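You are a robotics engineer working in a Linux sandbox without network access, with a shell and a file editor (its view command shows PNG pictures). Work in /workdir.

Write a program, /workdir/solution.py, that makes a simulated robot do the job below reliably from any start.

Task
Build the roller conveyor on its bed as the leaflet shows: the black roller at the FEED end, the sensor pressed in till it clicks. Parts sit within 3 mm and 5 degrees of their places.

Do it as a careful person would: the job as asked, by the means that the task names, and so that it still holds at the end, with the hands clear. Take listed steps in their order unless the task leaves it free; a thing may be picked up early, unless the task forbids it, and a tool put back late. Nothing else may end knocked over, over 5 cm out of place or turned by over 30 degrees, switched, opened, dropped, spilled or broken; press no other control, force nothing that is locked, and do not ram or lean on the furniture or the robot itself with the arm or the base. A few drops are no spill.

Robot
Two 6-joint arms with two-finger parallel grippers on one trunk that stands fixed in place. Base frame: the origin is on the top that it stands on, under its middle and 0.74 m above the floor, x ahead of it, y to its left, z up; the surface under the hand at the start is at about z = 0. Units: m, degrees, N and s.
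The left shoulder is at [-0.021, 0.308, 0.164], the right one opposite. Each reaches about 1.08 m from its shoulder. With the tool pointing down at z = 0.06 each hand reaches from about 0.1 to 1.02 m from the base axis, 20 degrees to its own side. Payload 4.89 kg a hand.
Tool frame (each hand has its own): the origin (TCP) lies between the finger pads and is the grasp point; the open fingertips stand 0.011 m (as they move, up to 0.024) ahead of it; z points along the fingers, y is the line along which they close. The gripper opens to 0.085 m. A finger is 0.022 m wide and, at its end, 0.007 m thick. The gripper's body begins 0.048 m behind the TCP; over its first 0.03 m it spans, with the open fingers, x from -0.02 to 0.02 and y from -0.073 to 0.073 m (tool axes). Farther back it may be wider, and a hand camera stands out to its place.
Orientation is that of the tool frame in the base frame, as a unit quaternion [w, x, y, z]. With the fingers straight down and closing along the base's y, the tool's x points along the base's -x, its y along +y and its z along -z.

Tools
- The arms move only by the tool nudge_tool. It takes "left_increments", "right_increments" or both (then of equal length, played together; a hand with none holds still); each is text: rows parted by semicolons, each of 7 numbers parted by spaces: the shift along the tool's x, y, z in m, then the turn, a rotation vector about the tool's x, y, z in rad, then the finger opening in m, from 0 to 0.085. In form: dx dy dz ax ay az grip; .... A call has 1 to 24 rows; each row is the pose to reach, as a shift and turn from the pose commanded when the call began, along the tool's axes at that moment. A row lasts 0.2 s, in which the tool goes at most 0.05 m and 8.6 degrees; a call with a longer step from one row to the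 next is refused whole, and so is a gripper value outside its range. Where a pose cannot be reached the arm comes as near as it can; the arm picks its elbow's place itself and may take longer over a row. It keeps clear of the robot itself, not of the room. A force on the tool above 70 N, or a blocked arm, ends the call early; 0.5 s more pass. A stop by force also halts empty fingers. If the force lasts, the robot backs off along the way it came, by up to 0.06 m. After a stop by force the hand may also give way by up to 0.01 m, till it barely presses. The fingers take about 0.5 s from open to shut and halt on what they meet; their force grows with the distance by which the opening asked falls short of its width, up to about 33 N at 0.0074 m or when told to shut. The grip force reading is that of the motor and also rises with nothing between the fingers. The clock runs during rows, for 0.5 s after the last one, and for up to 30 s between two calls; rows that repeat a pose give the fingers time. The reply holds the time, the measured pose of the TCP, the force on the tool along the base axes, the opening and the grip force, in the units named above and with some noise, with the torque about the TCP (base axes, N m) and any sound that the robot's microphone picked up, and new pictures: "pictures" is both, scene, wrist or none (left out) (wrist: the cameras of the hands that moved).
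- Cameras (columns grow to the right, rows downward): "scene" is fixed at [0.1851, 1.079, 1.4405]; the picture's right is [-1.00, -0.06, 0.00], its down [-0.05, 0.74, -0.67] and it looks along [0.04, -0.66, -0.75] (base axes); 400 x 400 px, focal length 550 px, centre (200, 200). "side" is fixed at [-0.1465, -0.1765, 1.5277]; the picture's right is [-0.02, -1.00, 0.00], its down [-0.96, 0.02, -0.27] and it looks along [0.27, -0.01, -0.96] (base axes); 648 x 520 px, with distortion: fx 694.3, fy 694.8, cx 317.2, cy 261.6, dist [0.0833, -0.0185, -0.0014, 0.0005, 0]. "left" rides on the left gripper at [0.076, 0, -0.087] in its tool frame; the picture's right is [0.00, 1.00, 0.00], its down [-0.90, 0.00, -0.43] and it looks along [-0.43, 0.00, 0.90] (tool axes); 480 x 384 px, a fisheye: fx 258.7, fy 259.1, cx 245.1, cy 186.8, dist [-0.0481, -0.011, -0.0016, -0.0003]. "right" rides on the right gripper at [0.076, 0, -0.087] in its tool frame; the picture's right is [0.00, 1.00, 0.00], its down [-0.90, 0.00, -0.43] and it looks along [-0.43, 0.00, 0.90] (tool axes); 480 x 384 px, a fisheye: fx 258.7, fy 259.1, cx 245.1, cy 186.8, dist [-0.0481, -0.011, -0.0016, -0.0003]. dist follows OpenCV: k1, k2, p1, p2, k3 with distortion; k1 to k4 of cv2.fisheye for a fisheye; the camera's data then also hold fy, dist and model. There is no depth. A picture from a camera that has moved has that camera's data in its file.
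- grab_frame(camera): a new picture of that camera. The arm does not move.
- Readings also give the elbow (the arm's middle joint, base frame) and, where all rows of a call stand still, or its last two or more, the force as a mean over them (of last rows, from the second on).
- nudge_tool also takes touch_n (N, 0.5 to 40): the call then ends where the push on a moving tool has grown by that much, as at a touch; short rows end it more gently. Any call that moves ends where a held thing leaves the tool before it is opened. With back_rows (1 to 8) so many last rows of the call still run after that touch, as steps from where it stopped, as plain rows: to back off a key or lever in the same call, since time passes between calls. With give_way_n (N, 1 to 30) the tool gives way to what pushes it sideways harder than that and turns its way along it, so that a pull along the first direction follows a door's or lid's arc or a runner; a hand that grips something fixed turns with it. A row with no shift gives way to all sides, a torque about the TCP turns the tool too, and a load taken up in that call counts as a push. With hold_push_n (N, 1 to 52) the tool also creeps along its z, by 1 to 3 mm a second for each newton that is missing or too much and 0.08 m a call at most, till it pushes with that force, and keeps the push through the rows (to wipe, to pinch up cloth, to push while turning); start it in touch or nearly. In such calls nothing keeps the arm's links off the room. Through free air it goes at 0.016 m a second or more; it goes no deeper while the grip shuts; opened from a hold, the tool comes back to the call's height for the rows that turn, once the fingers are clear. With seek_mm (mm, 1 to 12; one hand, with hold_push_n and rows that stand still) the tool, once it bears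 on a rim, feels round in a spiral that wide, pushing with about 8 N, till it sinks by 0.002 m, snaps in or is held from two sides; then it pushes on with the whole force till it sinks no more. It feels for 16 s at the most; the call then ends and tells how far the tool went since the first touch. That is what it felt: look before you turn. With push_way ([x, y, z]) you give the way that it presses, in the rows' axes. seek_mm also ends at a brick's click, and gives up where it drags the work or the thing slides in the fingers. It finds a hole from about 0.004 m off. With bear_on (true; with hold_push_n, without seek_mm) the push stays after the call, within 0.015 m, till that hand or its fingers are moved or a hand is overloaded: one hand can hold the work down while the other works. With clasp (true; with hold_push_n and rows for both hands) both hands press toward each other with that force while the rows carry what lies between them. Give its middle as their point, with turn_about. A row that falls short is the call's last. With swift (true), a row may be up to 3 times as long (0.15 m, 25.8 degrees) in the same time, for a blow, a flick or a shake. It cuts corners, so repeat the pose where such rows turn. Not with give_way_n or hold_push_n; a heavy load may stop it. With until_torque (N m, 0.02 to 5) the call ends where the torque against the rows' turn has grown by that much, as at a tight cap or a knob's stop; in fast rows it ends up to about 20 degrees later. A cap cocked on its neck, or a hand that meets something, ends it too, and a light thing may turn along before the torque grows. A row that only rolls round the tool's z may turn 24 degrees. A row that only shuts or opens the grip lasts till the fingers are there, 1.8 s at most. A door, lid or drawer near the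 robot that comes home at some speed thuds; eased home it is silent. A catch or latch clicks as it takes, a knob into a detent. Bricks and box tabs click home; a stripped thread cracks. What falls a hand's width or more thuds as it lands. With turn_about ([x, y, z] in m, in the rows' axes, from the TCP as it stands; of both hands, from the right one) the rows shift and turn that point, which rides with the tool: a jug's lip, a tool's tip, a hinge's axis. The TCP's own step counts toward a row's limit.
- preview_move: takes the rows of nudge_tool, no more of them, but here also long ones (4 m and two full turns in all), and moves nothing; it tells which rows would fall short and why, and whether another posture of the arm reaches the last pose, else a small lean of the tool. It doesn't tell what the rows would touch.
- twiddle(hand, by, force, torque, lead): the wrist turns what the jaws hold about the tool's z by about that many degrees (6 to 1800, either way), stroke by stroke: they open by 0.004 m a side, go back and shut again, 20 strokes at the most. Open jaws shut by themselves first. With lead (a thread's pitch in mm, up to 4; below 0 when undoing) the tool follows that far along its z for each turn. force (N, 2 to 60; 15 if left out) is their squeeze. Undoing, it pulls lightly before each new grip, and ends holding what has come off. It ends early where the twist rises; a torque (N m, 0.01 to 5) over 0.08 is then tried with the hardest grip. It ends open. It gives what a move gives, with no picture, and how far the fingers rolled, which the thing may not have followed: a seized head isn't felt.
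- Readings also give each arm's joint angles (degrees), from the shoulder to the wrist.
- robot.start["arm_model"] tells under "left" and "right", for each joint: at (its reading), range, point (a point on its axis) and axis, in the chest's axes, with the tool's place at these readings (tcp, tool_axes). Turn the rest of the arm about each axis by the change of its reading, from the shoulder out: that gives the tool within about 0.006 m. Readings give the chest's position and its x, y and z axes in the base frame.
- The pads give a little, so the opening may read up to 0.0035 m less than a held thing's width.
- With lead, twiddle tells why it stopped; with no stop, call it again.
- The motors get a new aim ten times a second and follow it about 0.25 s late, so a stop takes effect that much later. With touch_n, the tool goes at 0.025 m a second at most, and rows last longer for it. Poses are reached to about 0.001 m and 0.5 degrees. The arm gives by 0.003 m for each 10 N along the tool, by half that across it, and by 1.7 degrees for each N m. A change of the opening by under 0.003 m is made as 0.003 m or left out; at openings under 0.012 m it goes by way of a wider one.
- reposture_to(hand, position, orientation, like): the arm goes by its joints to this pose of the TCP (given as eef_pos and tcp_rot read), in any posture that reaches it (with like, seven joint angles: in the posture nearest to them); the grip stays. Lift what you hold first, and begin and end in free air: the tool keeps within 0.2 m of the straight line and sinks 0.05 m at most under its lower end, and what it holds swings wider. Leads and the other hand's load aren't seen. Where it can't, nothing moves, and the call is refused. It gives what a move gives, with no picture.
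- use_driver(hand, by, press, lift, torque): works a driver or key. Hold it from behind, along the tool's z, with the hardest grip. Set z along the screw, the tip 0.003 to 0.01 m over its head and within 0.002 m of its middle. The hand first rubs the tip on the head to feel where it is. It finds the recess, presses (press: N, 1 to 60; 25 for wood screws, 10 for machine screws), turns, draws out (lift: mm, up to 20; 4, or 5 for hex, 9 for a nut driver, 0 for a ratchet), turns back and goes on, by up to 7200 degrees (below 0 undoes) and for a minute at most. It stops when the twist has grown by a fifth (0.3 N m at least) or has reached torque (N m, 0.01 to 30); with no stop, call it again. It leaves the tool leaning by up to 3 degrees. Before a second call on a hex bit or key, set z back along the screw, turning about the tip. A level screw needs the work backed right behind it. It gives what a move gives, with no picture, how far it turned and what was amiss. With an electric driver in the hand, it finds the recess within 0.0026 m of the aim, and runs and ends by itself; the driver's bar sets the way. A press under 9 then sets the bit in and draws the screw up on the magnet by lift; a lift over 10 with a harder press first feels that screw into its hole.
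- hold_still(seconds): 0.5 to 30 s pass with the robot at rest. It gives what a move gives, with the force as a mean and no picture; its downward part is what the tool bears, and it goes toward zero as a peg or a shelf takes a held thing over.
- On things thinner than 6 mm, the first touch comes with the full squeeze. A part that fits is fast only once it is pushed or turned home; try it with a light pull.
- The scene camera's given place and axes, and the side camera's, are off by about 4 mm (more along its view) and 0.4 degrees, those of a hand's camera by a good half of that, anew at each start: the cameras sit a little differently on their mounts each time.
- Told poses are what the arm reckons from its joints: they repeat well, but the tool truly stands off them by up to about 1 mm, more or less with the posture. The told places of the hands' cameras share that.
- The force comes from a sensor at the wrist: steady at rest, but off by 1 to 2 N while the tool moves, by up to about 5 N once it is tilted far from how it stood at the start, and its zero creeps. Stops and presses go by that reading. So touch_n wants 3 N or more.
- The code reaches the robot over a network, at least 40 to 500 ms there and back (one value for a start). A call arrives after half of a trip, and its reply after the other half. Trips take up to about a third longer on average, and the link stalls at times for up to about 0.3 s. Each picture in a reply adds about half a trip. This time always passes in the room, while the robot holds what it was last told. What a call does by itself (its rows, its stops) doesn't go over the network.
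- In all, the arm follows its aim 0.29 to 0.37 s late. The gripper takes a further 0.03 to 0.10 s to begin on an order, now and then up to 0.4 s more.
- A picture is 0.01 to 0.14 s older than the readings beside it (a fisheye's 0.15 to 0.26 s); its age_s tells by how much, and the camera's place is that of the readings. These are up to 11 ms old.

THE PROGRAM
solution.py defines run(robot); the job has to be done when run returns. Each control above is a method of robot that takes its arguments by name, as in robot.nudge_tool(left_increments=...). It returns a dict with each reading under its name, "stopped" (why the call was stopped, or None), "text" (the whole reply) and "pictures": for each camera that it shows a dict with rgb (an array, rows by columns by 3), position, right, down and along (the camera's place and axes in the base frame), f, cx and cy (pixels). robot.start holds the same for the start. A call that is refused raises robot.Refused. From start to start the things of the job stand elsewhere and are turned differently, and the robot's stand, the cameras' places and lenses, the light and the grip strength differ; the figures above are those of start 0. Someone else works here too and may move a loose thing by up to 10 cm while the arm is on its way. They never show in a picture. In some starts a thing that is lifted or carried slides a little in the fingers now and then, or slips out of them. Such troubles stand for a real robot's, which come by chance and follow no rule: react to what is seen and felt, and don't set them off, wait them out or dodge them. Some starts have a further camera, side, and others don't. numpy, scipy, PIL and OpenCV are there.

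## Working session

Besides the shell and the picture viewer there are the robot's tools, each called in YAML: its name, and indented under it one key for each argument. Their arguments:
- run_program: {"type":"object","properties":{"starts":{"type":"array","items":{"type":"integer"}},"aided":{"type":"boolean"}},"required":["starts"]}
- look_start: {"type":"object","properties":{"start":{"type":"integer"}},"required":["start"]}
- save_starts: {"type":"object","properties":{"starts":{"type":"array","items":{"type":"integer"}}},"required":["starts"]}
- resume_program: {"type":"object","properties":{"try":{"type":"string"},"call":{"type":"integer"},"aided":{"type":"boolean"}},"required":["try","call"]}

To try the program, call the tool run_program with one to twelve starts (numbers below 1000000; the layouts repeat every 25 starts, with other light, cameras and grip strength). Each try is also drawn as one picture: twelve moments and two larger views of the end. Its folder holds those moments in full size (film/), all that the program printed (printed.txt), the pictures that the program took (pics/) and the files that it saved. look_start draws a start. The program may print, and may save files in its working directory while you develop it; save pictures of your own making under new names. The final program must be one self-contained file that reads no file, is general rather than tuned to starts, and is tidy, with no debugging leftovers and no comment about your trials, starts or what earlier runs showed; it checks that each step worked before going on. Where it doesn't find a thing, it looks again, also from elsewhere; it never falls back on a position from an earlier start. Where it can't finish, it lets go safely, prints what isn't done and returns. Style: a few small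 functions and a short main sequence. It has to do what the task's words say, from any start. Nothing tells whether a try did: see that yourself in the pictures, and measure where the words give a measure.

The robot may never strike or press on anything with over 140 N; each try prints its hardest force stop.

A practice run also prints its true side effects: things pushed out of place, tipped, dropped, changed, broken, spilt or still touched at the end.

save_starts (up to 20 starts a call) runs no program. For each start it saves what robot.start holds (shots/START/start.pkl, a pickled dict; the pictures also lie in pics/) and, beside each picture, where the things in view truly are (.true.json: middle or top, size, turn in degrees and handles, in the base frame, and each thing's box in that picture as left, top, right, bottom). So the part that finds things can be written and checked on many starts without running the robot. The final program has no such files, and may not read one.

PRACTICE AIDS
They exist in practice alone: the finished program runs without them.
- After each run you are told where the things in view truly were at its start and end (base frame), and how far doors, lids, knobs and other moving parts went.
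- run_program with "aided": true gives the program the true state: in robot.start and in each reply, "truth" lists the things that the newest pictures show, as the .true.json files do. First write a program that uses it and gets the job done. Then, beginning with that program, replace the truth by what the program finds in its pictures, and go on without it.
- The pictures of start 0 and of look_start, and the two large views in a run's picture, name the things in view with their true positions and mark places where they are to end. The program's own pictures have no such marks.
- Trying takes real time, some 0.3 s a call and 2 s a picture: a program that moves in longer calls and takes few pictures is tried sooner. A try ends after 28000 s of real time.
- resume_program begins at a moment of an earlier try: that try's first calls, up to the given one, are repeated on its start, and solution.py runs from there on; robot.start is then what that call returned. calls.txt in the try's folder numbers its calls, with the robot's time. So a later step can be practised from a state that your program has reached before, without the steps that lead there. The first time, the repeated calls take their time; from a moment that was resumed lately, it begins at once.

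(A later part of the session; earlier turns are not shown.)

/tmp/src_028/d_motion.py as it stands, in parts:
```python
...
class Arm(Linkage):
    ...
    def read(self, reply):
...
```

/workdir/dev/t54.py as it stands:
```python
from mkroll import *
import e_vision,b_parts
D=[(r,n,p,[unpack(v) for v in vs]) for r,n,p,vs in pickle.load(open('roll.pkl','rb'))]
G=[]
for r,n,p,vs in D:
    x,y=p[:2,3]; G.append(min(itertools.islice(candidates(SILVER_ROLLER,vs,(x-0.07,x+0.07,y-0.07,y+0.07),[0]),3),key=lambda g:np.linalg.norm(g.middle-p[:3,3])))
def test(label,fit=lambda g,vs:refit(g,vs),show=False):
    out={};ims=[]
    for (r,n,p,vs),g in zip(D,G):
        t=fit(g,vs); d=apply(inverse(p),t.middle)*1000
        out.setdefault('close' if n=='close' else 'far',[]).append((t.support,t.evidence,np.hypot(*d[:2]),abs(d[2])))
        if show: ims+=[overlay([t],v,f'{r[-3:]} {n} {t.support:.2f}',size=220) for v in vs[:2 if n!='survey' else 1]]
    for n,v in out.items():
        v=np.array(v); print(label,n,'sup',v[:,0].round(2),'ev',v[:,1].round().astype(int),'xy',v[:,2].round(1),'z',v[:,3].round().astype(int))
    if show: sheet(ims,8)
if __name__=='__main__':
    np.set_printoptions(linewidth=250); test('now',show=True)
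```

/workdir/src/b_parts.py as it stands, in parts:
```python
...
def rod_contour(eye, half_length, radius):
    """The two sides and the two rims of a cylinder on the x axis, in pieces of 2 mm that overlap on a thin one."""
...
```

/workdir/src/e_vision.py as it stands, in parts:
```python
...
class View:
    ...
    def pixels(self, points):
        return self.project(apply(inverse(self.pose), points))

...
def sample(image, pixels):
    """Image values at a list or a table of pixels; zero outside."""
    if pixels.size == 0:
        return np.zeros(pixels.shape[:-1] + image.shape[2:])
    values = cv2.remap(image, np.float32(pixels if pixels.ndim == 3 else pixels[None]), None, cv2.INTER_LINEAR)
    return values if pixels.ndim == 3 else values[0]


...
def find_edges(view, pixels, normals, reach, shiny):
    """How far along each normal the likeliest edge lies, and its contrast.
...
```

```bash
cd /workdir; wc -l src/*.py; cat dev/t58.py; cat src/e_vision.py
```

```text
   211 src/a_geometry.py
   195 src/b_parts.py
   141 src/c_arm.py
   230 src/d_motion.py
   348 src/e_vision.py
   191 src/f_cell.py
   186 src/g_plan.py
   126 src/h_find.py
   254 src/i_hands.py
   161 src/j_job.py
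  2043 total
import sys
from t55 import *
import io,contextlib,time
data=[]
for run in '028_start204 028_start205 028_start211 028_start219 028_start220 025_start9'.split():
    P=Past(run)
    for i,k in enumerate(P.keys[:-1]):
        d=P.S[k]; n=len(d['placed'])
        if 3<=n<8 and d['caller'] in('check_seated','<lambda>') and len(P.S[P.keys[i+1]]['placed'])>n:
            c,a,v=P.at(k); data.append((unpack(pack(v)),thing(P.S[P.keys[i+1]]['placed'][n]),c.things(),Thing(SILVER_ROLLER,STEPS[n+1].seat(c)) if n<7 else None))
q=lambda x:np.percentile(x,(0,10,50,90,100),axis=0).round(2).T.tolist()
sp=(0.0015,0.0015,0.001,0.01,0.01,0.01)
def mk2(grey,cap,base):
    def find_edges(view, pixels, normals, reach, shiny):
        steps = np.arange(-reach - 1.5, reach + 1.51, 0.5)
        profile = sample(view.image, pixels[:, None] + steps[:, None] * normals[:, None])
        change = (profile[:, 2:] - profile[:, :-2]) / np.sqrt(profile[:, 1:-1].sum(2, keepdims=True) + 30)
        slope = contrast = np.linalg.norm(change, axis=2)
        if shiny:
            g=change.mean(2,keepdims=True); hue=2.5*np.linalg.norm(change-g,axis=2); g=np.abs(g[...,0])*1.732
            slope=np.hypot(hue,base*g); contrast=np.hypot(hue,cap*np.tanh(grey*g/cap))
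        before, peak, after = slope[:, :-2], slope[:, 1:-1], slope[:, 2:]
        steps = steps[2:-2]; contrast=contrast[:,1:-1]
        merit = np.minimum(contrast, 1.5) * np.exp(-(steps / reach) ** 2) * (peak >= before) * (peak > after)
        best = np.arange(len(pixels)), merit.argmax(1)
        bend = np.minimum(before[best] - 2 * peak[best] + after[best], -1e-6)
        return steps[best[1]] + np.clip(0.25 * (before[best] - after[best]) / bend, -0.5, 0.5), contrast[best] * (merit[best] > 0)
    return find_edges
for piece,grey,cap,base in (2,1.5,0.6,0.5),(2,1.5,0.6,1),(2,1.5,0.8,1),(1.2,1.5,0.6,1),(2,2,0.6,1),(2,1.5,0.6,2.5),(2,1.2,0.6,1):
    b_parts.rod_contour=mk_contour(piece); e_vision.find_edges=mk2(grey,cap,base)
    print(piece,grey,cap,base,'seated',q([refit(p,[v],sc,sp).support for v,p,sc,e in data]),'empty',q([refit(e,[v],sc+p.solids,sp).support for v,p,sc,e in data if e]))
    fits=[(n,refit(g,vs),p) for (r,n,p,vs),g in zip(D,G)]
    print('     far',q([(t.support,np.linalg.norm(t.middle[:2]-p[:2,3])*1000) for n,t,p in fits if n!='close']),'close',q([t.support for n,t,p in fits if n=='close']))
from b_parts import *
from d_motion import *


# ---------------------------------------------------------------- seeing

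FIXED = [1e-6] * 6                                 # spreads for a fit that only checks a pose,
LEVEL = (0.0015, 0.0015, 1e-4, 5e-4, 5e-4, 0.005)  # and for one that may shift it a little over the table


def ramp(values, low, high):
    return np.clip((values - low) / (high - low), 0, 1)


class View:
    """A picture from a hand camera, with the pixels that the robot covers marked."""

    def __init__(self, picture, arm, blockers):
        self.arm, self.tool = arm, arm.pose
        self.centre = np.array([picture["cx"], picture["cy"]])
        self.focal = np.array([picture["f"], picture["fy"]])
        self.lens = np.r_[picture["dist"][3::-1], 1]
        self.image = cv2.GaussianBlur(picture["rgb"].astype(np.float32), (0, 0), 0.7)
        self.clear = self.uncovered(blockers)
        self.evidence = {}

    @property
    def pose(self):
        return self.tool @ self.arm.mount @ self.arm.camera_error

    def uncovered(self, blockers):
        height, width = self.image.shape[:2]
        flat = (np.mgrid[1.5:height:4, 1.5:width:4][::-1].reshape(2, -1).T - self.centre) / self.focal
        table = np.linspace(0, 1.4, 50)
        angle = np.interp(np.hypot(*flat.T), table * np.polyval(self.lens, table ** 2), table)
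        rays = np.c_[unit(flat) * np.sin(angle)[:, None], np.cos(angle)] @ self.pose[:3, :3].T
        eye = self.pose[:3, 3]
        ends = eye + rays * (eye[2] - 0.02) / np.maximum(-rays[:, 2:], 0.2)
        apart = [Solids(*solid) for solid in blockers if Solids(*solid).distance(eye) > 0.005]
        clear = (angle < 0.98) & ~joined(apart).hides(eye, ends)
        clear = cv2.erode(np.float32(clear).reshape(height // 4, -1), np.ones((3, 3)))
        return cv2.resize(clear, (width, height), interpolation=cv2.INTER_NEAREST)

    def project(self, points):
        """Pixels of points given in the camera's axes."""
        radius = np.hypot(points[..., 0], points[..., 1]) + 1e-9
        angle = np.minimum(np.arctan2(radius, points[..., 2]), 1.4)
        scale = angle * np.polyval(self.lens, angle ** 2) / radius
        return points[..., :2] * scale[..., None] * self.focal + self.centre

    def pixels(self, points):
        return self.project(apply(inverse(self.pose), points))

    def shows(self, colour):
        """For each pixel, from 0 to 1, how much it looks like a part of that colour."""
        if colour not in self.evidence:
            image = self.image / self.arm.white
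            dimness = max(0.78 / np.median(image[self.clear > 0]), 1) if self.clear.any() else 1
            self.evidence[colour] = np.float32(colour_evidence(image * dimness, colour))
        return self.evidence[colour]


def sample(image, pixels):
    """Image values at a list or a table of pixels; zero outside."""
    if pixels.size == 0:
        return np.zeros(pixels.shape[:-1] + image.shape[2:])
    values = cv2.remap(image, np.float32(pixels if pixels.ndim == 3 else pixels[None]), None, cv2.INTER_LINEAR)
    return values if pixels.ndim == 3 else values[0]


HUES = {"blue": (229, 14, 0.3), "yellow": (49, 7, 0.4), "orange": (19, 7, 0.48), "red": (0, 7, 0.3)}


def colour_evidence(image, colour):
    hue, saturation, value = cv2.split(cv2.cvtColor(np.float32(image), cv2.COLOR_RGB2HSV))
    if colour in HUES:
        middle, width, palest = HUES[colour]
        off = np.abs((hue - middle + 180) % 360 - 180)
        return ramp(off, width + 4, width) * ramp(saturation, palest, palest + 0.12)
    grey = ramp(saturation, 0.35, 0.15)
    return {"black": ramp(value, 0.6, 0.35) * ramp(saturation, 0.45, 0.25),
            "vivid": cv2.dilate(ramp(saturation, 0.56, 0.62), np.ones((7, 7))),
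            "silver": grey * ramp(np.log(value + 0.01), -1.0, 0.7),
            "white": grey * ramp(np.log(value + 0.01), -0.4, 0.5),
            "ink": ramp(np.log(image.min(2) + 0.01), 0, -1.4)}[colour]


def find_edges(view, pixels, normals, reach, shiny):
    """How far along each normal the likeliest edge lies, and its contrast.

    On a shiny part hue counts most, and a faint step in brightness nearly as much as the edge of a highlight.
    """
    steps = np.arange(-reach - 1.5, reach + 1.51, 0.5)
    profile = sample(view.image, pixels[:, None] + steps[:, None] * normals[:, None])
    change = (profile[:, 2:] - profile[:, :-2]) / np.sqrt(profile[:, 1:-1].sum(2, keepdims=True) + 30)
    if shiny:
        grey = change.mean(2, keepdims=True)
        change = 2.5 * (change - grey) + 0.35 * np.tanh(grey / 0.23)
    slope = np.linalg.norm(change, axis=2)
    before, peak, after = slope[:, :-2], slope[:, 1:-1], slope[:, 2:]
    steps = steps[2:-2]
    merit = np.minimum(peak, 1.5) * np.exp(-(steps / reach) ** 2) * (peak >= before) * (peak > after)
    best = np.arange(len(pixels)), merit.argmax(1)
    bend = np.minimum(before[best] - 2 * peak[best] + after[best], -1e-6)
    return steps[best[1]] + np.clip(0.25 * (before[best] - after[best]) / bend, -0.5, 0.5), peak[best] * (merit[best] > 0)


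def visible_edges(kind, view, in_camera, screens):
    """The edge points of a part that a view shows, and the piece of edge that each stands for."""
    eye = inverse(in_camera)[:3, 3]
    points, ways = kind.outline(eye)
    seen = sample(view.clear, view.project(apply(in_camera, points))) > 0.99
    seen &= np.abs(np.sum(unit(points - eye) * unit(ways), axis=1)) < 0.97
    points, ways = points[seen], ways[seen]
    screens = screens.at(inverse(view.pose @ in_camera)) + kind.solids + (kind.marks or Solids())
    seen = ~screens.hides(eye, points)
    return points[seen], ways[seen]


def fit_edges(kind, views, in_camera, spread, screens=Solids(), reaches=(6, 4, 3, 2, 1.5, 1.5)):
    """Finds the parameters for which in_camera(parameters, view) lays the part's edges on the pictures'.

    The parameters start at zero, give or take the spread. Returns them; the share of edges found, in which
    the few across a long part count as much as the many along it; and the pixels of edge found, less those missed.
    """
    state, spread, shiny = np.zeros(len(spread)), np.asarray(spread), kind is SILVER_ROLLER
    for stage, reach in enumerate(reaches):
        if stage % 3 == 0:
            edges = [visible_edges(kind, view, in_camera(state, view), screens) for view in views]
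        rows = []
        for view, (points, ways) in zip(views, edges):
            if len(points) > 5:
                pose = in_camera(state, view)
                pixels = view.project(apply(pose, points))
                tangents = (view.project(apply(pose, points + ways * 0.05)) - pixels) / 0.05
                normals = unit(tangents)[:, ::-1] * [1, -1]
                moved = np.array([apply(in_camera(state + step, view), points) for step in np.diag(spread) * 0.01])
                rows.append((np.sum((view.project(moved) - pixels) * normals, axis=2).T * 100,
                             *find_edges(view, pixels, normals, reach, shiny),
                             np.abs(unit(ways)[:, 0]) < 0.5, np.linalg.norm(tangents, axis=1)))
        if sum(len(row[0]) for row in rows) < 20:
            return state, 0.0, 0.0
        slopes, misses, contrasts, across, lengths = map(np.concatenate, zip(*rows))
        step = np.zeros(len(state))
        for _ in range(4):
            weights = ramp(contrasts, 0.15, 0.8) / (1 + ((misses - slopes @ step) / (0.3 * reach)) ** 2) / reach ** 2
            step = np.linalg.solve(slopes.T * weights @ slopes + np.eye(len(state)),
                                   slopes.T * weights @ misses - state / spread)
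        state = state + step * spread
    misses, sharp = np.abs(misses - slopes @ step), ramp(contrasts, 0.15, 0.45)
    found = (misses < 1) * sharp
    shares = [(found[group].sum() + found.mean()) / (group.sum() + 1) for group in (across, ~across)]
    fit_edges.last = misses, sharp, contrasts, lengths, across  # dev
    return state, np.sqrt(np.prod(shares)), lengths @ (sharp / (1 + (misses / 0.7) ** 2) - 0.3)


@dataclass(eq=False)
class Thing:
    """A part, or a fixture, where it was last seen."""
    kind: Kind
    pose: np.ndarray
    support: float = 0.0            # the share of its edges that the pictures bore out
    views: list = field(default_factory=list)
    evidence: float = 0.0           # and how many pixels of edge speak for it
    flat: bool = False              # whether it is known to lie flat on the table

    @property
    def solids(self):
        return (self.kind.solids + (self.kind.marks or Solids())).at(self.pose)

    @property
    def middle(self):
        return apply(self.pose, self.kind.core.mean(0))

    @property
    def lowest(self):
        return apply(self.pose, self.kind.core)[:, 2].min() - 1.5 * MM

    @property
    def footing(self):
        """The holder that it must be lying on, if it is off the table."""
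        return blocks((-60, 60, -60, 60, -10, min(self.lowest, HOLDER_HEIGHT) / MM - 1)).at(shift(*self.middle[:2]))


class Group:
    """Things that are fitted together, as one rigid part."""
    marks = None

    def __init__(self, things):
        self.things = things
        self.solids = joined(thing.solids for thing in things)
        self.core = np.array([thing.middle for thing in things])

    def outline(self, eye):
        lines = [(thing.pose, *thing.kind.outline(apply(inverse(thing.pose), eye))) for thing in self.things]
        return (np.concatenate([apply(pose, points) for pose, points, _ in lines]),
                np.concatenate([ways @ pose[:3, :3].T for pose, _, ways in lines]))


def plan_view(views, colour, points):
    """A colour's evidence on a level grid, averaged over the views that see each point."""
    total, weights = np.full(points.shape[:2], 0.002), np.full(points.shape[:2], 0.01)
    for view in views:
        pixels, eye = view.pixels(points), view.pose[:3, 3]
        seen, evidence = sample(view.clear, pixels), sample(view.shows(colour), pixels)
        if colour in GREYS:
            seen *= 1 - sample(view.shows("vivid"), pixels)
            disc = cv2.getStructuringElement(cv2.MORPH_ELLIPSE, (13, 13))
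            evidence = np.clip(3 * cv2.morphologyEx(np.maximum(evidence, seen < 0.9), cv2.MORPH_TOPHAT, disc), 0, 1)
        weight = seen * (eye[2] / np.linalg.norm(points - eye, axis=2)) ** 4 / eye[2]
        total += weight * evidence
        weights += weight
    return np.float32(total / weights)


def candidates(kind, views, area, lifts):
    """Guesses within an area (x0, x1, y0, y1), so high off the table, where templates match; the best first."""
    y, x = np.mgrid[area[2]:area[3]:CELL, area[0]:area[1]:CELL]
    found = []
    for (rest, templates), lift in itertools.product(kind.templates, lifts):
        plans = {height: plan_view(views, kind.colour, np.stack([x, y, np.full_like(x, height + lift)], -1))
                 for height in templates}
        size = len(next(iter(templates.values())))
        symmetric = all(np.allclose(t, t[::-1, ::-1], atol=1e-5) for t in templates.values())
        yaws = np.arange(-110, -69, 4) if kind is LEAFLET else np.arange(0, 180 if symmetric else 360, 270 / size)
        best, best_yaw = np.zeros(x.shape, np.float32), np.zeros(x.shape)
        for yaw in yaws:
            spin = cv2.getRotationMatrix2D((size // 2, size // 2), -yaw, 1)
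            match = sum(cv2.filter2D(plans[height], -1, cv2.warpAffine(template, spin, (size, size)),
                                     borderType=cv2.BORDER_REPLICATE) for height, template in templates.items())
            best_yaw[match > best] = yaw
            best = np.maximum(best, match)
        peaks = (best == cv2.dilate(best, np.ones((11, 11)))) & (best > 0.08)
        found += [Thing(kind, shift(x[k], y[k], lift) @ turn("z", best_yaw[k]) @ rest, best[k])
                  for k in zip(*np.nonzero(peaks))]
    for guess in sorted(found, key=lambda guess: -guess.support):
        guess.views = nearest_views(views, guess.middle, 8)
        yield guess


def refit(thing, views, screens=Solids(), spread=(0.005, 0.005, 0.003, 0.04, 0.04, 0.08), **options):
    """The thing with its pose fitted to the views."""
    pivot = shift(*thing.middle)
    rest = inverse(pivot) @ thing.pose
    state, support, evidence = fit_edges(
        thing.kind, views, lambda state, view: inverse(view.pose) @ pivot @ twist(state) @ rest,
        np.where([0, 0, *[thing.flat] * 3, 0], 1e-6, spread), screens, **options)
    return Thing(thing.kind, pivot @ twist(state) @ rest, support, views, evidence, thing.flat)


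def in_sight(thing, view, screens):
    """The pixels of those points on a thing that a view shows."""
    points = apply(thing.pose, thing.kind.core)
    pixels = view.pixels(points)
    return pixels[(sample(view.clear, pixels) > 0.99) & ~screens.hides(view.pose[:3, 3], points)]


def colour_share(thing, views, screens=Solids()):
    """How much of the thing's visible surface has its colour."""
    values = np.concatenate([sample(view.shows(thing.kind.colour), in_sight(thing, view, screens)) for view in views]
                            or [[]])
    return values.sum() / (len(values) + 5)


def credit(thing, parts, screens):
    """From 0 to 1, how far a fit can be trusted: two views must show the thing, and not the parts it would hide."""
    sizes = sorted([0, 0] + [len(in_sight(thing, view, screens)) for view in thing.views])
    near, against = [part for part in parts if part.solids.distance(thing.middle) < 0.08], 0
    if near:
        behind = refit(Thing(Group(near), np.eye(4)), thing.views, spread=LEVEL, reaches=(4, 2, 1.5))
        bare, covered = (refit(behind, thing.views, cover, FIXED, reaches=(1.5,)).evidence
                         for cover in (Solids(), thing.solids.grown(0.0015)))
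        against = max(bare - covered, 0)
    return (ramp(sizes[-2] / len(thing.kind.core), -0.3, 0.45).clip(0.6)
            * ramp(thing.evidence - against, 0, 0.6 * abs(thing.evidence) + 15))


def nearest_views(views, point, count):
    """The closest views that have a clear sight of the point's surroundings."""
    around = point + 0.03 * np.array([[0, 0, 0], [1, 0, 0], [-1, 0, 0], [0, 1, 0], [0, -1, 0]])
    views = [view for view in views if sample(view.clear, view.pixels(around)).mean() > 0.3]
    return sorted(views, key=lambda view: np.linalg.norm(view.pose[:3, 3] - point))[:count]


def looks_bare(views, spot):
    """Whether the table round a spot is all of one colour."""
    patches = (sample(view.image, view.pixels(spot + level_grid(0.05, 0))) for view in nearest_views(views, spot, 4))
    return any(np.log(patch + 10).std(axis=(0, 1)).max() < 0.06 for patch in patches)


def fit_askew(guess, views, screens):
    """The best fit of a thing that may lean on something, from starts that are tilted along it and across it."""
    points = apply(guess.pose, guess.kind.core) - guess.middle
    along = np.linalg.svd(points[:, :2], full_matrices=False)[2][0]
    axes = shift(*guess.middle) @ turn("z", np.degrees(np.arctan2(along[1], along[0])))
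    starts = [axes @ turn("y", pitch) @ turn("x", roll) @ inverse(axes) @ guess.pose
              for pitch in (0, -8, 8, -18, 18) for roll in ((0, -22, 22) if guess.kind.edges[0].size else (0,))]
    fits = [refit(Thing(guess.kind, pose), views, screens, (0.008, 0.008, 0.008, 0.1, 0.1, 0.1),
                  reaches=(12, 9, 7, 5, 3, 2, 1.5)) for pose in starts]
    return max(fits, key=lambda fit: fit.support + colour_share(fit, views, screens) / 2 - 10 * max(-fit.lowest, 0))


def sunk_in(solids, thing):
    """How much of a thing lies inside some solids."""
    return np.mean(solids.distance(apply(thing.pose, thing.kind.core)) < 0)


def is_new(thing, known, kin):
    """Whether it lies outside the known solids, and not in each view right in front of a part of its kind."""
    points = apply(thing.pose, thing.kind.core)
    eyes = [view.pose[:3, 3] for view in thing.views]
    return sunk_in(known, thing) < 0.15 and any(kin.hides(eye, eye + 3 * (points - eye)).mean() < 0.7 for eye in eyes)


def is_borne(thing, props, slack):
    """Whether it lies as low as on a holder, or else on one of the props, give or take a slack."""
    under = apply(thing.pose, thing.kind.core) - 0.005 * UP
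    return thing.lowest < HOLDER_HEIGHT + slack or props.distance(under).min() < slack


def find(kind, count, views, area, parts=(), barred=Solids(), fallen=False, hunches=()):
    """Up to so many things of a kind, the surest first, apart from some known parts and barred solids.

    Fallen things may lie askew, and on those parts. Hunches are further guesses to try.
    """
    props, kin = joined(part.solids for part in parts), joined(part.solids for part in parts if part.kind is kind)
    known, found, things = props + barred, [], []

    def possible(thing, slack):
        return is_borne(thing, props, slack) and is_new(thing, known, kin.grown(MM))

    def guesses(lifts, spare):
        return itertools.islice((guess for guess in candidates(kind, views, area, lifts) if possible(guess, 0.012)),
                                count * len(kind.templates) + spare)

    fits = [(guess, refit(guess, guess.views, known)) for guess in guesses([0], 4)]
    fits += [(guess, refit(guess, views, known, reaches=(9, 6, 4, 3, 2, 1.5))) for guess in hunches]
    if fallen:
        fits += [(guess, fit_askew(guess, guess.views, known)) for guess in guesses(np.arange(0, 0.08, 0.013), 6)]
    for guess, thing in fits:
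        share = colour_share(thing, thing.views, known)
        if thing.support > 0.35 and share > kind.least_share and possible(thing, 0.003):
            thing.support *= 1 if kind.marks or kind.colour in HUES else credit(thing, parts, known)
            found.append((thing.support + (guess.support if kind.colour in GREYS else share), thing))
    for _, thing in sorted(found, key=lambda entry: -entry[0]):
        if thing.support > 0.35 and not sunk_in(joined(other.solids for other in things), thing):
            things.append(thing)
    return things[:count]
```

```bash
cd /workdir; cat src/a_geometry.py src/b_parts.py
```

```text
"""Builds the roller conveyor on its bed, in the leaflet's order.

The hand cameras find and measure every part with its 3-D model. Each part is picked, measured
again in the fingers, lowered into its seat under a force guard, released and checked.
Lengths are in metres unless a table says millimetres; poses are 4 x 4 matrices.
"""
import bisect
import functools
import itertools
from dataclasses import dataclass, field

import cv2
import numpy as np
from scipy.spatial.transform import Rotation

MM = 0.001
UP = np.array([0.0, 0.0, 1.0])


class Setback(Exception):
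    """A step did not work out; the part in hand is looked for and tried again."""


def log(*args):  # dev
    print(*[round(float(a), 4) if isinstance(a, (float, np.floating)) else a for a in args], flush=True)  # dev


def show(pose_a, pose_b):  # dev
    return np.round(offset(pose_a, pose_b) * [1000, 1000, 1000, 57.3, 57.3, 57.3], 1).tolist()  # dev


# ---------------------------------------------------------------- geometry

def shift(x=0.0, y=0.0, z=0.0):
    pose = np.eye(4)
    pose[:3, 3] = x, y, z
    return pose


def twist(vector):
    """The pose for a shift and a rotation vector."""
    pose = shift(*vector[:3])
    pose[:3, :3] = Rotation.from_rotvec(vector[3:]).as_matrix()
    return pose


def turn(axis, degrees):
    return twist(np.radians(degrees) * np.eye(6)["xyz".index(axis) + 3])


def inverse(pose):
    back = np.eye(4)
    back[:3, :3] = pose[:3, :3].T
    back[:3, 3] = -pose[:3, :3].T @ pose[:3, 3]
    return back


def offset(start, goal):
    """Shift and rotation vector from one pose to another, in the first one's axes."""
    step = inverse(start) @ goal
    return np.r_[step[:3, 3], Rotation.from_matrix(step[:3, :3]).as_rotvec()]


def apply(pose, points):
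    return np.asarray(points) @ pose[:3, :3].T + pose[:3, 3]


def unit(vectors):
    return vectors / (np.linalg.norm(vectors, axis=-1, keepdims=True) + 1e-12)


def lean(pose):
    """Degrees between a tool's fingers and straight down."""
    return np.degrees(np.arccos(np.clip(-pose[2, 2], -1, 1)))


def heading_of(pose):
    """Degrees from the base's x axis to the pose's, seen from above."""
    return np.degrees(np.arctan2(pose[1, 0], pose[0, 0]))


def pose_error(start, goal):
    """Distance in metres and angle in degrees between two poses."""
    step = offset(start, goal)
    return np.linalg.norm(step[:3]), np.degrees(np.linalg.norm(step[3:]))


class Solids:
    """A set of boxes, each with a pose, half sizes and a rounding radius added all round."""

    def __init__(self, poses=(), halves=(), radii=()):
        self.poses = np.reshape(poses, (-1, 4, 4))
        self.halves = np.reshape(halves, (-1, 3))
        self.radii = np.reshape(radii, -1)

    def __add__(self, other):
        return Solids(np.concatenate([self.poses, other.poses]),
                      np.concatenate([self.halves, other.halves]),
                      np.concatenate([self.radii, other.radii]))

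    def __iter__(self):
        return zip(self.poses, self.halves, self.radii)

    def at(self, pose):
        return Solids(pose @ self.poses, self.halves, self.radii)

    def grown(self, margin):
        return Solids(self.poses, self.halves, self.radii + margin)

    def distance(self, points):
        """Signed distance from each point to the nearest solid."""
        nearest = np.full(np.shape(points)[:-1], 1.0)
        for solid in self:
            nearest = np.minimum(nearest, box_distance(points, *solid))
        return nearest

    def gap(self, clouds, room, enough=0.04):
        """For each cloud of spheres with radii room, its gap to the solids, as far as it is under enough."""
        low, high = clouds.min(1) - room.max() - enough, clouds.max(1) + room.max() + enough
        extent = np.einsum("nij,nj->ni", np.abs(self.poses[:, :3, :3]), self.halves) + self.radii[:, None]
        middles = self.poses[:, :3, 3]
        close = np.all(((middles + extent)[:, None] > low) & ((middles - extent)[:, None] < high), axis=2)
        gaps = np.full(len(clouds), enough)
        for solid, rows in zip(self, close):
            if rows.any():
                gaps[rows] = np.minimum(gaps[rows], (box_distance(clouds[rows], *solid) - room).min(1))
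        return gaps

    def above(self, height):
        """The solids whose middles are higher than that."""
        keep = self.poses[:, 2, 3] > height
        return Solids(self.poses[keep], self.halves[keep], self.radii[keep])

    def hides(self, eye, points):
        """Whether a solid stands between the eye and each point."""
        hidden = np.zeros(len(points), bool)
        rays, middles = unit(points - eye), self.poses[:, :3, 3] - eye
        bounds = np.linalg.norm(self.halves, axis=1) + self.radii * 1.8
        aimed = np.sum(middles ** 2, axis=1)[:, None] - np.maximum(middles @ rays.T, 0) ** 2 < bounds[:, None] ** 2
        for (pose, half, radius), rows in zip(self, aimed):
            if rows.any():
                start, way = (points[rows] - pose[:3, 3]) @ pose[:3, :3], (eye - points[rows]) @ pose[:3, :3] + 1e-12
                hidden[rows] |= (passes_rod(start, way, half[0], radius - 0.3 * MM) if radius > half[1:].max()
                                 else passes_box(start, way, half + radius - 0.15 * MM))
        return hidden

    def skin(self, spacing):
        """Points on the faces of the boxes, and the rounding radius of each."""
        points, radii = [], []
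        for pose, half, radius in self:
            ticks = [np.linspace(-h, h, int(np.ceil(2 * h / spacing)) + 1) for h in half]
            lattice = np.stack(np.meshgrid(*ticks), -1).reshape(-1, 3)
            lattice = lattice[np.any(np.abs(lattice) > half - 1e-9, axis=1)]
            points.append(apply(pose, lattice))
            radii.append(np.full(len(lattice), radius))
        return np.concatenate(points), np.concatenate(radii)

    def shell(self, spacing):
        """Points on the outside of the solids."""
        points = []
        for pose, half, radius in self:
            box = Solids([pose], [half + [radius / 2, radius, radius] if radius > 0 else half + radius], [0])
            local = apply(inverse(pose), box.skin(spacing)[0])
            if radius > 0:
                local[:, 1:] *= radius / np.maximum(np.hypot(*local[:, 1:].T), radius)[:, None]
            points.append(apply(pose, local))
        return np.concatenate(points)


def box_distance(points, pose, half, radius):
    x, y, z = (np.abs(points @ pose[:3, k] - pose[:3, 3] @ pose[:3, k]) - half[k] for k in range(3))
    outside = np.sqrt(np.maximum(x, 0) ** 2 + np.maximum(y, 0) ** 2 + np.maximum(z, 0) ** 2)
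    return outside + np.minimum(np.maximum(np.maximum(x, y), z), 0) - radius


def passes_box(start, way, half):
    """Whether the segments from start along way cut a box round the origin."""
    one, two = ((-half - start) / way).T, ((half - start) / way).T
    return functools.reduce(np.maximum, np.minimum(one, two), 0) < functools.reduce(np.minimum, np.maximum(one, two), 1)


def passes_rod(start, way, half_length, radius):
    """Whether the segments from start along way cut a rod that lies on the x axis."""
    square = np.sum(way[:, 1:] ** 2, axis=1)
    middle = -np.sum(start[:, 1:] * way[:, 1:], axis=1) / square
    miss = np.sum((start[:, 1:] + middle[:, None] * way[:, 1:]) ** 2, axis=1)
    half_chord = np.sqrt(np.maximum(radius ** 2 - miss, 0) / square)
    ends = (np.array([[-1], [1]]) * (half_length + radius / 2) - start[:, 0]) / way[:, 0]
    enter = np.maximum(np.maximum(middle - half_chord, ends.min(0)), 0)
    return enter < np.minimum(np.minimum(middle + half_chord, ends.max(0)), 1)


def blocks(*spans):
    """Boxes from (x0, x1, y0, y1, z0, z1) in millimetres."""
    spans = np.sort(np.reshape(spans, (-1, 3, 2)) * MM, axis=2)
    return Solids([shift(*middle) for middle in spans.mean(2)],
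                  np.diff(spans, axis=2) / 2, np.zeros(len(spans)))


def rod(start, end, radius):
    """A capsule between two points."""
    start, end = np.asarray(start, float), np.asarray(end, float)
    along = unit(end - start)
    across = unit(np.cross(along, np.eye(3)[np.argmin(np.abs(along))]))
    pose = shift(*(start + end) / 2)
    pose[:3, :3] = np.c_[along, across, np.cross(along, across)]
    return Solids([pose], [np.linalg.norm(end - start) / 2, 0, 0], [radius])


def joined(solids):
    return sum(solids, Solids())
from c_arm import *


# ---------------------------------------------------------------- the parts (tables in millimetres)

CELL = 3 * MM
HOLDER_HEIGHT = 18 * MM
GREYS = "silver", "white"


@dataclass(eq=False)
class Kind:
    """A sort of part: its shape, how it can lie, and where it can be pinched."""
    name: str
    colour: str
    solids: Solids
    rests: list         # poses in which it lies on the table, each with the height to look for it at
    twins: list = ()    # turns after which it fits its seat just as well
    pinches: list = ()  # point between the pads, closing axis, width, depths past the point, and cost
    entry: float = 0.0  # how far it slides into its seat
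    marks: Solids = None
    lookalikes: list = ()  # turns about its middle after which it looks much the same from afar

    @property
    def length(self):
        return np.ptp(self.core, axis=0).max()

    @property
    def least_share(self):
        """How much of its surface must show its colour; fixtures and grey parts are told by their edges."""
        return 0.0 if self.marks else 0.25 if self.colour in GREYS else 0.6

    def edges(self):
        """Points along the outer edges of its boxes, and the piece of edge that each stands for."""
        solids = self.solids + (self.marks or Solids())
        spacing = np.clip(solids.halves.max() / 30, 1.5 * MM, 6 * MM)
        points, ways = [np.zeros((0, 3))], [np.zeros((0, 3))]
        for (pose, half, radius), axis in itertools.product(solids, range(3)):
            count = int(max(2 * half[axis] / spacing, min(half[axis] / MM, 5)) + 0.5) * (radius == 0)
            along, one, two = np.roll(np.eye(3), -axis, axis=0)
            line = np.outer((np.arange(count) + 0.5) / max(count, 1) * 2 - 1, along * half * 0.95)
            for a, b in itertools.product((-1, 1), repeat=2):
                edge = line + (a * one + b * two) * half
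                filled = sum(solids.distance(apply(pose, edge + (c * one + d * two) * 0.2 * MM)) < 0
                             for c, d in itertools.product((-1, 1), repeat=2))
                points.append(apply(pose, edge[filled == 1]))
                ways.append(np.tile(pose[:3, axis] * 2 * half[axis] / max(count, 1), (len(points[-1]), 1)))
        return np.concatenate(points), np.concatenate(ways)

    def outline(self, eye):
        """Its edges, together with the contours of its round bodies as seen from an eye."""
        lines = [self.edges]
        for pose, half, radius in self.solids:
            if radius:
                points, ways = rod_contour(apply(inverse(pose), eye), half[0] + radius / 2, radius)
                lines.append((apply(pose, points), ways @ pose[:3, :3].T))
        return [np.concatenate(column) for column in zip(*lines)]

    def core(self):
        """Points just under its surface."""
        points = self.solids.grown(-1.5 * MM).shell(np.clip(self.solids.halves.max() / 15, 3 * MM, 8 * MM))
        return points[self.solids.distance(points) < -MM]

    def section(self, pose, height):
        """A template of its cut at a height: positive on the part, negative in a band round it."""
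        points = level_grid(np.linalg.norm(apply(pose, self.core)[:, :2], axis=1).max() + 0.015, height)
        distance = self.solids.at(pose).distance(points)
        inside = np.clip(0.5 - distance / CELL, 0, 1)
        band = (distance > 1.5 * MM) & (distance < 11 * MM)
        return np.float32(inside / inside.sum() - band / band.sum())

    def grasps(self):
        """Each way to hold it: a cost, the tool's pose in the part's axes, the width and the depth."""
        headings = {"x": turn("z", 90), "y": np.eye(4), "z": turn("x", 90)}
        return [(cost + 0.25 * rank, shift(*np.multiply(point, MM)) @ headings[axis] @ turn("y", angle) @ flip
                 @ shift(z=depth * MM - fingertip(width * MM)), width * MM, depth * MM)
                for point, axis, width, depths, cost in self.pinches for rank, depth in enumerate(depths)
                for angle in range(0, 360, 15) for flip in HALF_TURN]

    def templates(self):
        """For each way to lie: the pose, and a template for each of some heights."""
        return [(pose, {height * MM: self.section(pose, height * MM)}) for pose, height in self.rests]


def level_grid(reach, height):
    """A square of points round the z axis, rows along y and columns along x."""
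    size = int(reach / CELL)
    y, x = np.mgrid[-size:size + 1, -size:size + 1] * CELL
    return np.stack([x, y, np.full_like(x, height)], -1)


def rod_contour(eye, half_length, radius):
    """The two sides and the two rims of a cylinder on the x axis, in pieces of 2 mm that overlap on a thin one."""
    facing = np.arctan2(eye[2], eye[1])
    spread = np.arccos(min(radius / np.hypot(*eye[1:]), 1))
    spacing = min(2 * MM, radius / 3.5)
    stations = np.arange(spacing / 2 - half_length, half_length, spacing)
    rim = np.arange(0, 2 * np.pi, spacing / radius)
    angles = np.r_[np.repeat([facing - spread, facing + spread], len(stations)), rim, rim]
    x = np.r_[stations, stations, np.repeat([-half_length, half_length], len(rim))]
    ways = np.c_[0 * x, -np.sin(angles), np.cos(angles)]
    ways[:2 * len(stations)] = 1, 0, 0
    return np.c_[x, radius * np.cos(angles), radius * np.sin(angles)], ways * 2 * MM


def socket(x, y, half_x, half_y, low, high, wall):
    """Four walls round a hole."""
    return blocks(*[span for s in (-1, 1) for span in (
        (x + s * half_x, x + s * (half_x - wall), y - half_y, y + half_y, low, high),
        (x - half_x + wall, x + half_x - wall, y + s * half_y, y + s * (half_y - wall), low, high))])


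def cylinder(half_length, radius):
    """A capsule along x that stands for a cylinder: half of each round end counts toward its length."""
    return Solids([np.eye(4)], [(half_length - radius / 2) * MM, 0, 0], [radius * MM])


def lying(axis, degrees, lift):
    return shift(z=lift * MM) @ turn(axis, degrees)


NOTCHES = (-100, -60, -20, 20, 60, 100)
HALF_TURN = [np.eye(4), turn("z", 180)]
SOCKETS = (joined(socket(x, y, 14, 9, 12, 24, 3) for x in (-90, 90) for y in (-40, 40))
           + joined(socket(40, y, 13, 9, 12, 24, 3) for y in (-68, 68)) + socket(145, 0, 11, 24, 12, 24, 3))
BED = Kind("bed", "black", SOCKETS, [(np.eye(4), 20)], marks=blocks((-160, 160, -85, 85, 0, 12)))

TEETH = list(itertools.pairwise((-131.5, *NOTCHES, 131.5)))
FRAME = Kind(
    "side frame", "blue",
    blocks((-128, 128, -5, 5, 14, 36), (-100, -80, -5, 5, 0, 14), (80, 100, -5, 5, 0, 14),
           *[(a + 3.5, b - 3.5, -5, 5, 36, 47) for a, b in TEETH],
           *[(max(a + 5.5, -128) - 2 * (a < -130), b - 5.5 + 2 * (b > 130), -5, 5, 47, 50) for a, b in TEETH],
           (-120.5, -115.5, -2.5, 2.5, 50, 62), (115.5, 120.5, -2.5, 2.5, 50, 62)),
    rests=[(shift(z=8 * MM), 42), (lying("x", 90, 5), 8)], twins=HALF_TURN, entry=12 * MM,
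    pinches=[((x, 0, 36), "y", 10, (24, 14, 6), abs(x) / 30) for x in (0, -40, 40, -80, 80)]
    + [((x, 0, 32), "z", 36, (3, 1), 0) for x in (-60, 60)])

ROLLER_SHAPE = cylinder(32.8, 12) + cylinder(44.7, 2.5)
BLACK_ROLLER, SILVER_ROLLER = (Kind(
    f"{colour} roller", colour, ROLLER_SHAPE, rests=[(shift(z=15 * MM), 15)], twins=HALF_TURN, entry=13 * MM,
    pinches=[((0, 0, 0), "y", 24, (9, 6, 3, 0), 0), ((0, 0, 7), "x", 65.6, (3,), 3)]
    + [((x, 0, 0), "y", 24, (5, 1), 1) for x in (-14, 14)])
    for colour in ("black", "silver"))

RAIL = Kind(
    "guide rail", "yellow",
    blocks((-112, 112, -6, 6, 0, 16)) + joined(socket(x, 0, 8, 6, 0, 16, 2.75) for x in (-118, 118)),
    rests=[(np.eye(4), 13), (lying("x", 90, 6), 10)], twins=HALF_TURN, entry=12 * MM,
    pinches=[((x, 0, 8), "y", 12, (5, 2, -1), abs(x) / 30) for x in (0, -40, 40, -80, 80)]
    + [((x, 0, 8), "z", 16, (4, 1), abs(x) / 60) for x in (-60, 60, -90, 90)],
    lookalikes=[turn("x", 90)])

END_STOP = Kind(
    "end stop", "red", blocks((-6, 6, -28, 28, 16, 72), (-6, 6, -20, 20, 0, 16)),
    rests=[(shift(z=8 * MM), 70), (lying("x", 90, 28), 54), (lying("y", 90, 6), 10)],
    twins=HALF_TURN, entry=12 * MM,
    pinches=[((0, 0, 58), "x", 12, (20, 12, 6), 0), ((0, 0, 36), "z", 72, (4, 2), 3)]
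    + [((0, 0, z), "y", 56, (4, 2), 2) for z in (48, 58)])

ARCH = Kind(
    "sensor arch", "orange",
    blocks((-9, 9, -73, -63, 0, 100), (-9, 9, 63, 73, 0, 100), (-16, 16, -73, 73, 100, 108))
    + socket(0, 0, 16, 16, 108, 116, 3.5),
    rests=[(shift(z=2 * MM), 107), (lying("y", 90, 14), 18)], twins=HALF_TURN, entry=12 * MM,
    pinches=[((0, 0, 108), "x", 32, (10, 5), 0)] + [((0, y, 104), "x", 32, (9,), 1) for y in (-40, 40)]
    + [((0, y, z), "y", 10, (8, 4), 2) for y in (-68, 68) for z in (60, 72, 82)])

SENSOR = Kind(
    "sensor", "white", blocks((-12, 12, -12, 12, -15, 15)),
    rests=[(lying("y", 90, 12), 21)], twins=[turn("z", angle) for angle in (0, 90, 180, 270)], entry=8 * MM,
    pinches=[((0, 0, z), axis, 24, (8, 4, 0), (z - 2) / 20) for z in (2, 5.5, 8) for axis in "xy"],
    lookalikes=[turn("x", 90), turn("y", 90)])

SHEET = turn("x", 62)
PRINTS = blocks((35, 165, 10, 82, -4, 4), (-150, -50, 28, 72, -4, 4), (-185, -120, 112, 145, -4, 4),
                (-98, -48, 112, 150, -4, 4), (15, 80, 112, 145, -4, 4), (102, 175, 98, 118, -4, 4)).at(SHEET)
LEAFLET = Kind("leaflet", "ink", blocks((-210, 210, 0, 300, -3, 0)).at(SHEET), [],
               marks=blocks((35, 165, 10, 82, 0, 0.5)).at(SHEET))


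def leaflet_templates():
    """The pictures on the lower part of the sheet, and the paper between them."""
    grids = [level_grid(0.24, height * MM) for height in (6, 20, 35, 50, 65, 80, 95, 110, 125, 145)]
    sheet = np.array([np.abs(LEAFLET.solids.distance(points)) < CELL for points in grids])
    ink = sheet & np.array([PRINTS.distance(points) < 0 for points in grids])
    weights = np.float32(ink / ink.sum() - (sheet & ~ink) / (sheet & ~ink).sum())
    return [(np.eye(4), {points[0, 0, 2]: template for points, template in zip(grids, weights)})]


LEAFLET.templates = leaflet_templates()
```

```bash
cd /workdir; cat dev/sub.py; cat > /tmp/e.py <<'EOF'
import sys; sys.path.insert(0,'/workdir/dev')
import re
p='/workdir/src/b_parts.py'; s=open(p).read()
a=s.index('def rod_contour'); b=s.index('def socket')
s=s[:a]+'''def rod_contour(eye, half_length, radius):
    """The two sides and the two rims of a cylinder on the x axis, in pieces of 2 mm."""
    facing = np.arctan2(eye[2], eye[1])
    spread = np.arccos(min(radius / np.hypot(*eye[1:]), 1))
    stations = np.arange(MM - half_length, half_length, 2 * MM)
    rim = np.arange(0, 2 * np.pi, 2 * MM / radius)
    angles = np.r_[np.repeat([facing - spread, facing + spread], len(stations)), rim, rim]
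    x = np.r_[stations, stations, np.repeat([-half_length, half_length], len(rim))]
    ways = np.c_[0 * x, -np.sin(angles), np.cos(angles)]
    ways[:2 * len(stations)] = 1, 0, 0
    return np.c_[x, radius * np.cos(angles), radius * np.sin(angles)], ways * 2 * MM


'''+s[b:]
open(p,'w').write(s)
p='/workdir/src/e_vision.py'; s=open(p).read()
a=s.index('def find_edges'); b=s.index('def visible_edges')
s=s[:a]+'''def find_edges(view, pixels, normals, reach, shiny):
    """How far along each normal the likeliest edge lies, and its contrast.

    On a shiny part hue counts most, and a faint step in brightness nearly as much as the edge of a highlight.
    """
    steps = np.arange(-reach - 1.5, reach + 1.51, 0.5)
    profile = sample(view.image, pixels[:, None] + steps[:, None] * normals[:, None])
    change = (profile[:, 2:] - profile[:, :-2]) / np.sqrt(profile[:, 1:-1].sum(2, keepdims=True) + 30)
    slope = contrast = np.linalg.norm(change, axis=2)
    if shiny:
        grey, hue = 3 ** 0.5 * np.abs(change.mean(2)), 2.5 * 3 ** 0.5 * change.std(2)
        slope, contrast = np.hypot(hue, grey), np.hypot(hue, 0.6 * np.tanh(2.5 * grey))
    before, peak, after = slope[:, :-2], slope[:, 1:-1], slope[:, 2:]
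    steps, contrast = steps[2:-2], contrast[:, 1:-1] * (peak >= before) * (peak > after)
    best = np.arange(len(pixels)), np.argmax(np.minimum(contrast, 1.5) * np.exp(-(steps / reach) ** 2), axis=1)
    bend = np.minimum(before[best] - 2 * peak[best] + after[best], -1e-6)
    return steps[best[1]] + np.clip(0.25 * (before[best] - after[best]) / bend, -0.5, 0.5), contrast[best]


'''+s[b:]
open(p,'w').write(s)
EOF
python /tmp/e.py; diff /tmp/src_028/b_parts.py src/b_parts.py; cd dev; export OMP_NUM_THREADS=1; (time python t54.py 2>&1 | tail -30) ; cat t57.py | head -50
```

```text
def sub(p,*pairs):
    p='/workdir/src/'+p; s=open(p).read()
    for a,b in pairs:
        assert s.count(a)==1,(p,a,s.count(a))
        s=s.replace(a,b)
    open(p,'w').write(s)
def between(p,first,last,new):
    """replace from the text first up to (not including) the text last (None: the end)"""
    p='/workdir/src/'+p; s=open(p).read()
    a=s.index(first); b=len(s) if last is None else s.index(last,a+1)
    open(p,'w').write(s[:a]+new+s[b:])
now far sup [0.7  0.63 0.52 0.59 0.59 0.63 0.45 0.55 0.66 0.71 0.77] ev [120 105  35  88  43  51  42  70  89 104  79] xy [1.9 2.7 4.1 1.  4.1 3.5 0.3 2.  2.  0.8 2.1] z [3 2 6 3 4 4 1 1 2 0 3]
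now close sup [0.74 0.68 0.72 0.65 0.64 0.8  0.62 0.73 0.69] ev [164 147 149 153 124 144 134 147 104] xy [0.8 0.2 0.2 0.6 0.2 0.8 0.6 0.5 0.9] z [1 1 1 1 1 1 1 0 0]
import sys
if sys.argv[1]=='old': sys.path.insert(0,'/tmp/src_028'); import j_job
from past import *
import io,contextlib
np.set_printoptions(linewidth=250)
C=[];E=[];H=[];S=[];N=[]
for run in '028_start204 028_start205 028_start211 028_start219 028_start220 025_start9'.split():
    P=Past(run)
    for i,k in enumerate(P.keys[:-1]):
        d=P.S[k]; n=len(d['placed'])
        if not 3<=n<8: continue
        with contextlib.redirect_stdout(io.StringIO()):
            if d['caller']=='grip':
                c,a,v=P.at(k); part=c.loose[0]; sc=c.things(part)
                C.append((refit(part,[v],sc,FIXED,reaches=(2,)).support,colour_share(part,[v],sc)))
                for dy in (-0.045,0.045) if part.middle[2]<0.014 else ():
                    g=Thing(part.kind,shift(*np.cross(part.pose[:3,0],UP)*dy)@part.pose); E.append((refit(g,[v],sc,FIXED,reaches=(2,)).support,colour_share(g,[v],sc)))
            if d['caller']=='measure_load':
                c,a,v=P.at(k); r=locate_load(a.load,[v],range(-3,43,3),(0,-3,3)); H.append((r.support,np.linalg.norm(r.middle-a.load.middle)*1000))
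            if d['caller'] in('check_seated','<lambda>') and len(P.S[P.keys[i+1]]['placed'])>n:
                c,a,v=P.at(k); part=thing(P.S[P.keys[i+1]]['placed'][n]); S.append(refit(part,[v],c.things(),(0.0015,0.0015,0.001,0.01,0.01,0.01)).support)
                if n<7: N.append(refit(Thing(part.kind,STEPS[n+1].seat(c)),[v],c.things()+part.solids,(0.0015,0.0015,0.001,0.01,0.01,0.01)).support)
q=lambda x:np.percentile(x,(0,10,50,90,100),axis=0).round(2).T.tolist()
print(sys.argv[1],'\nconfirm',q(C),'\nempty',q(E),'\nhand',q(H),'\n slides',sorted(np.round([h[1] for h in H],1))[-8:],'\nseated',q(S),'\nempty seat',q(N))
real	0m2.233s
user	0m2.118s
sys	0m0.137s
```

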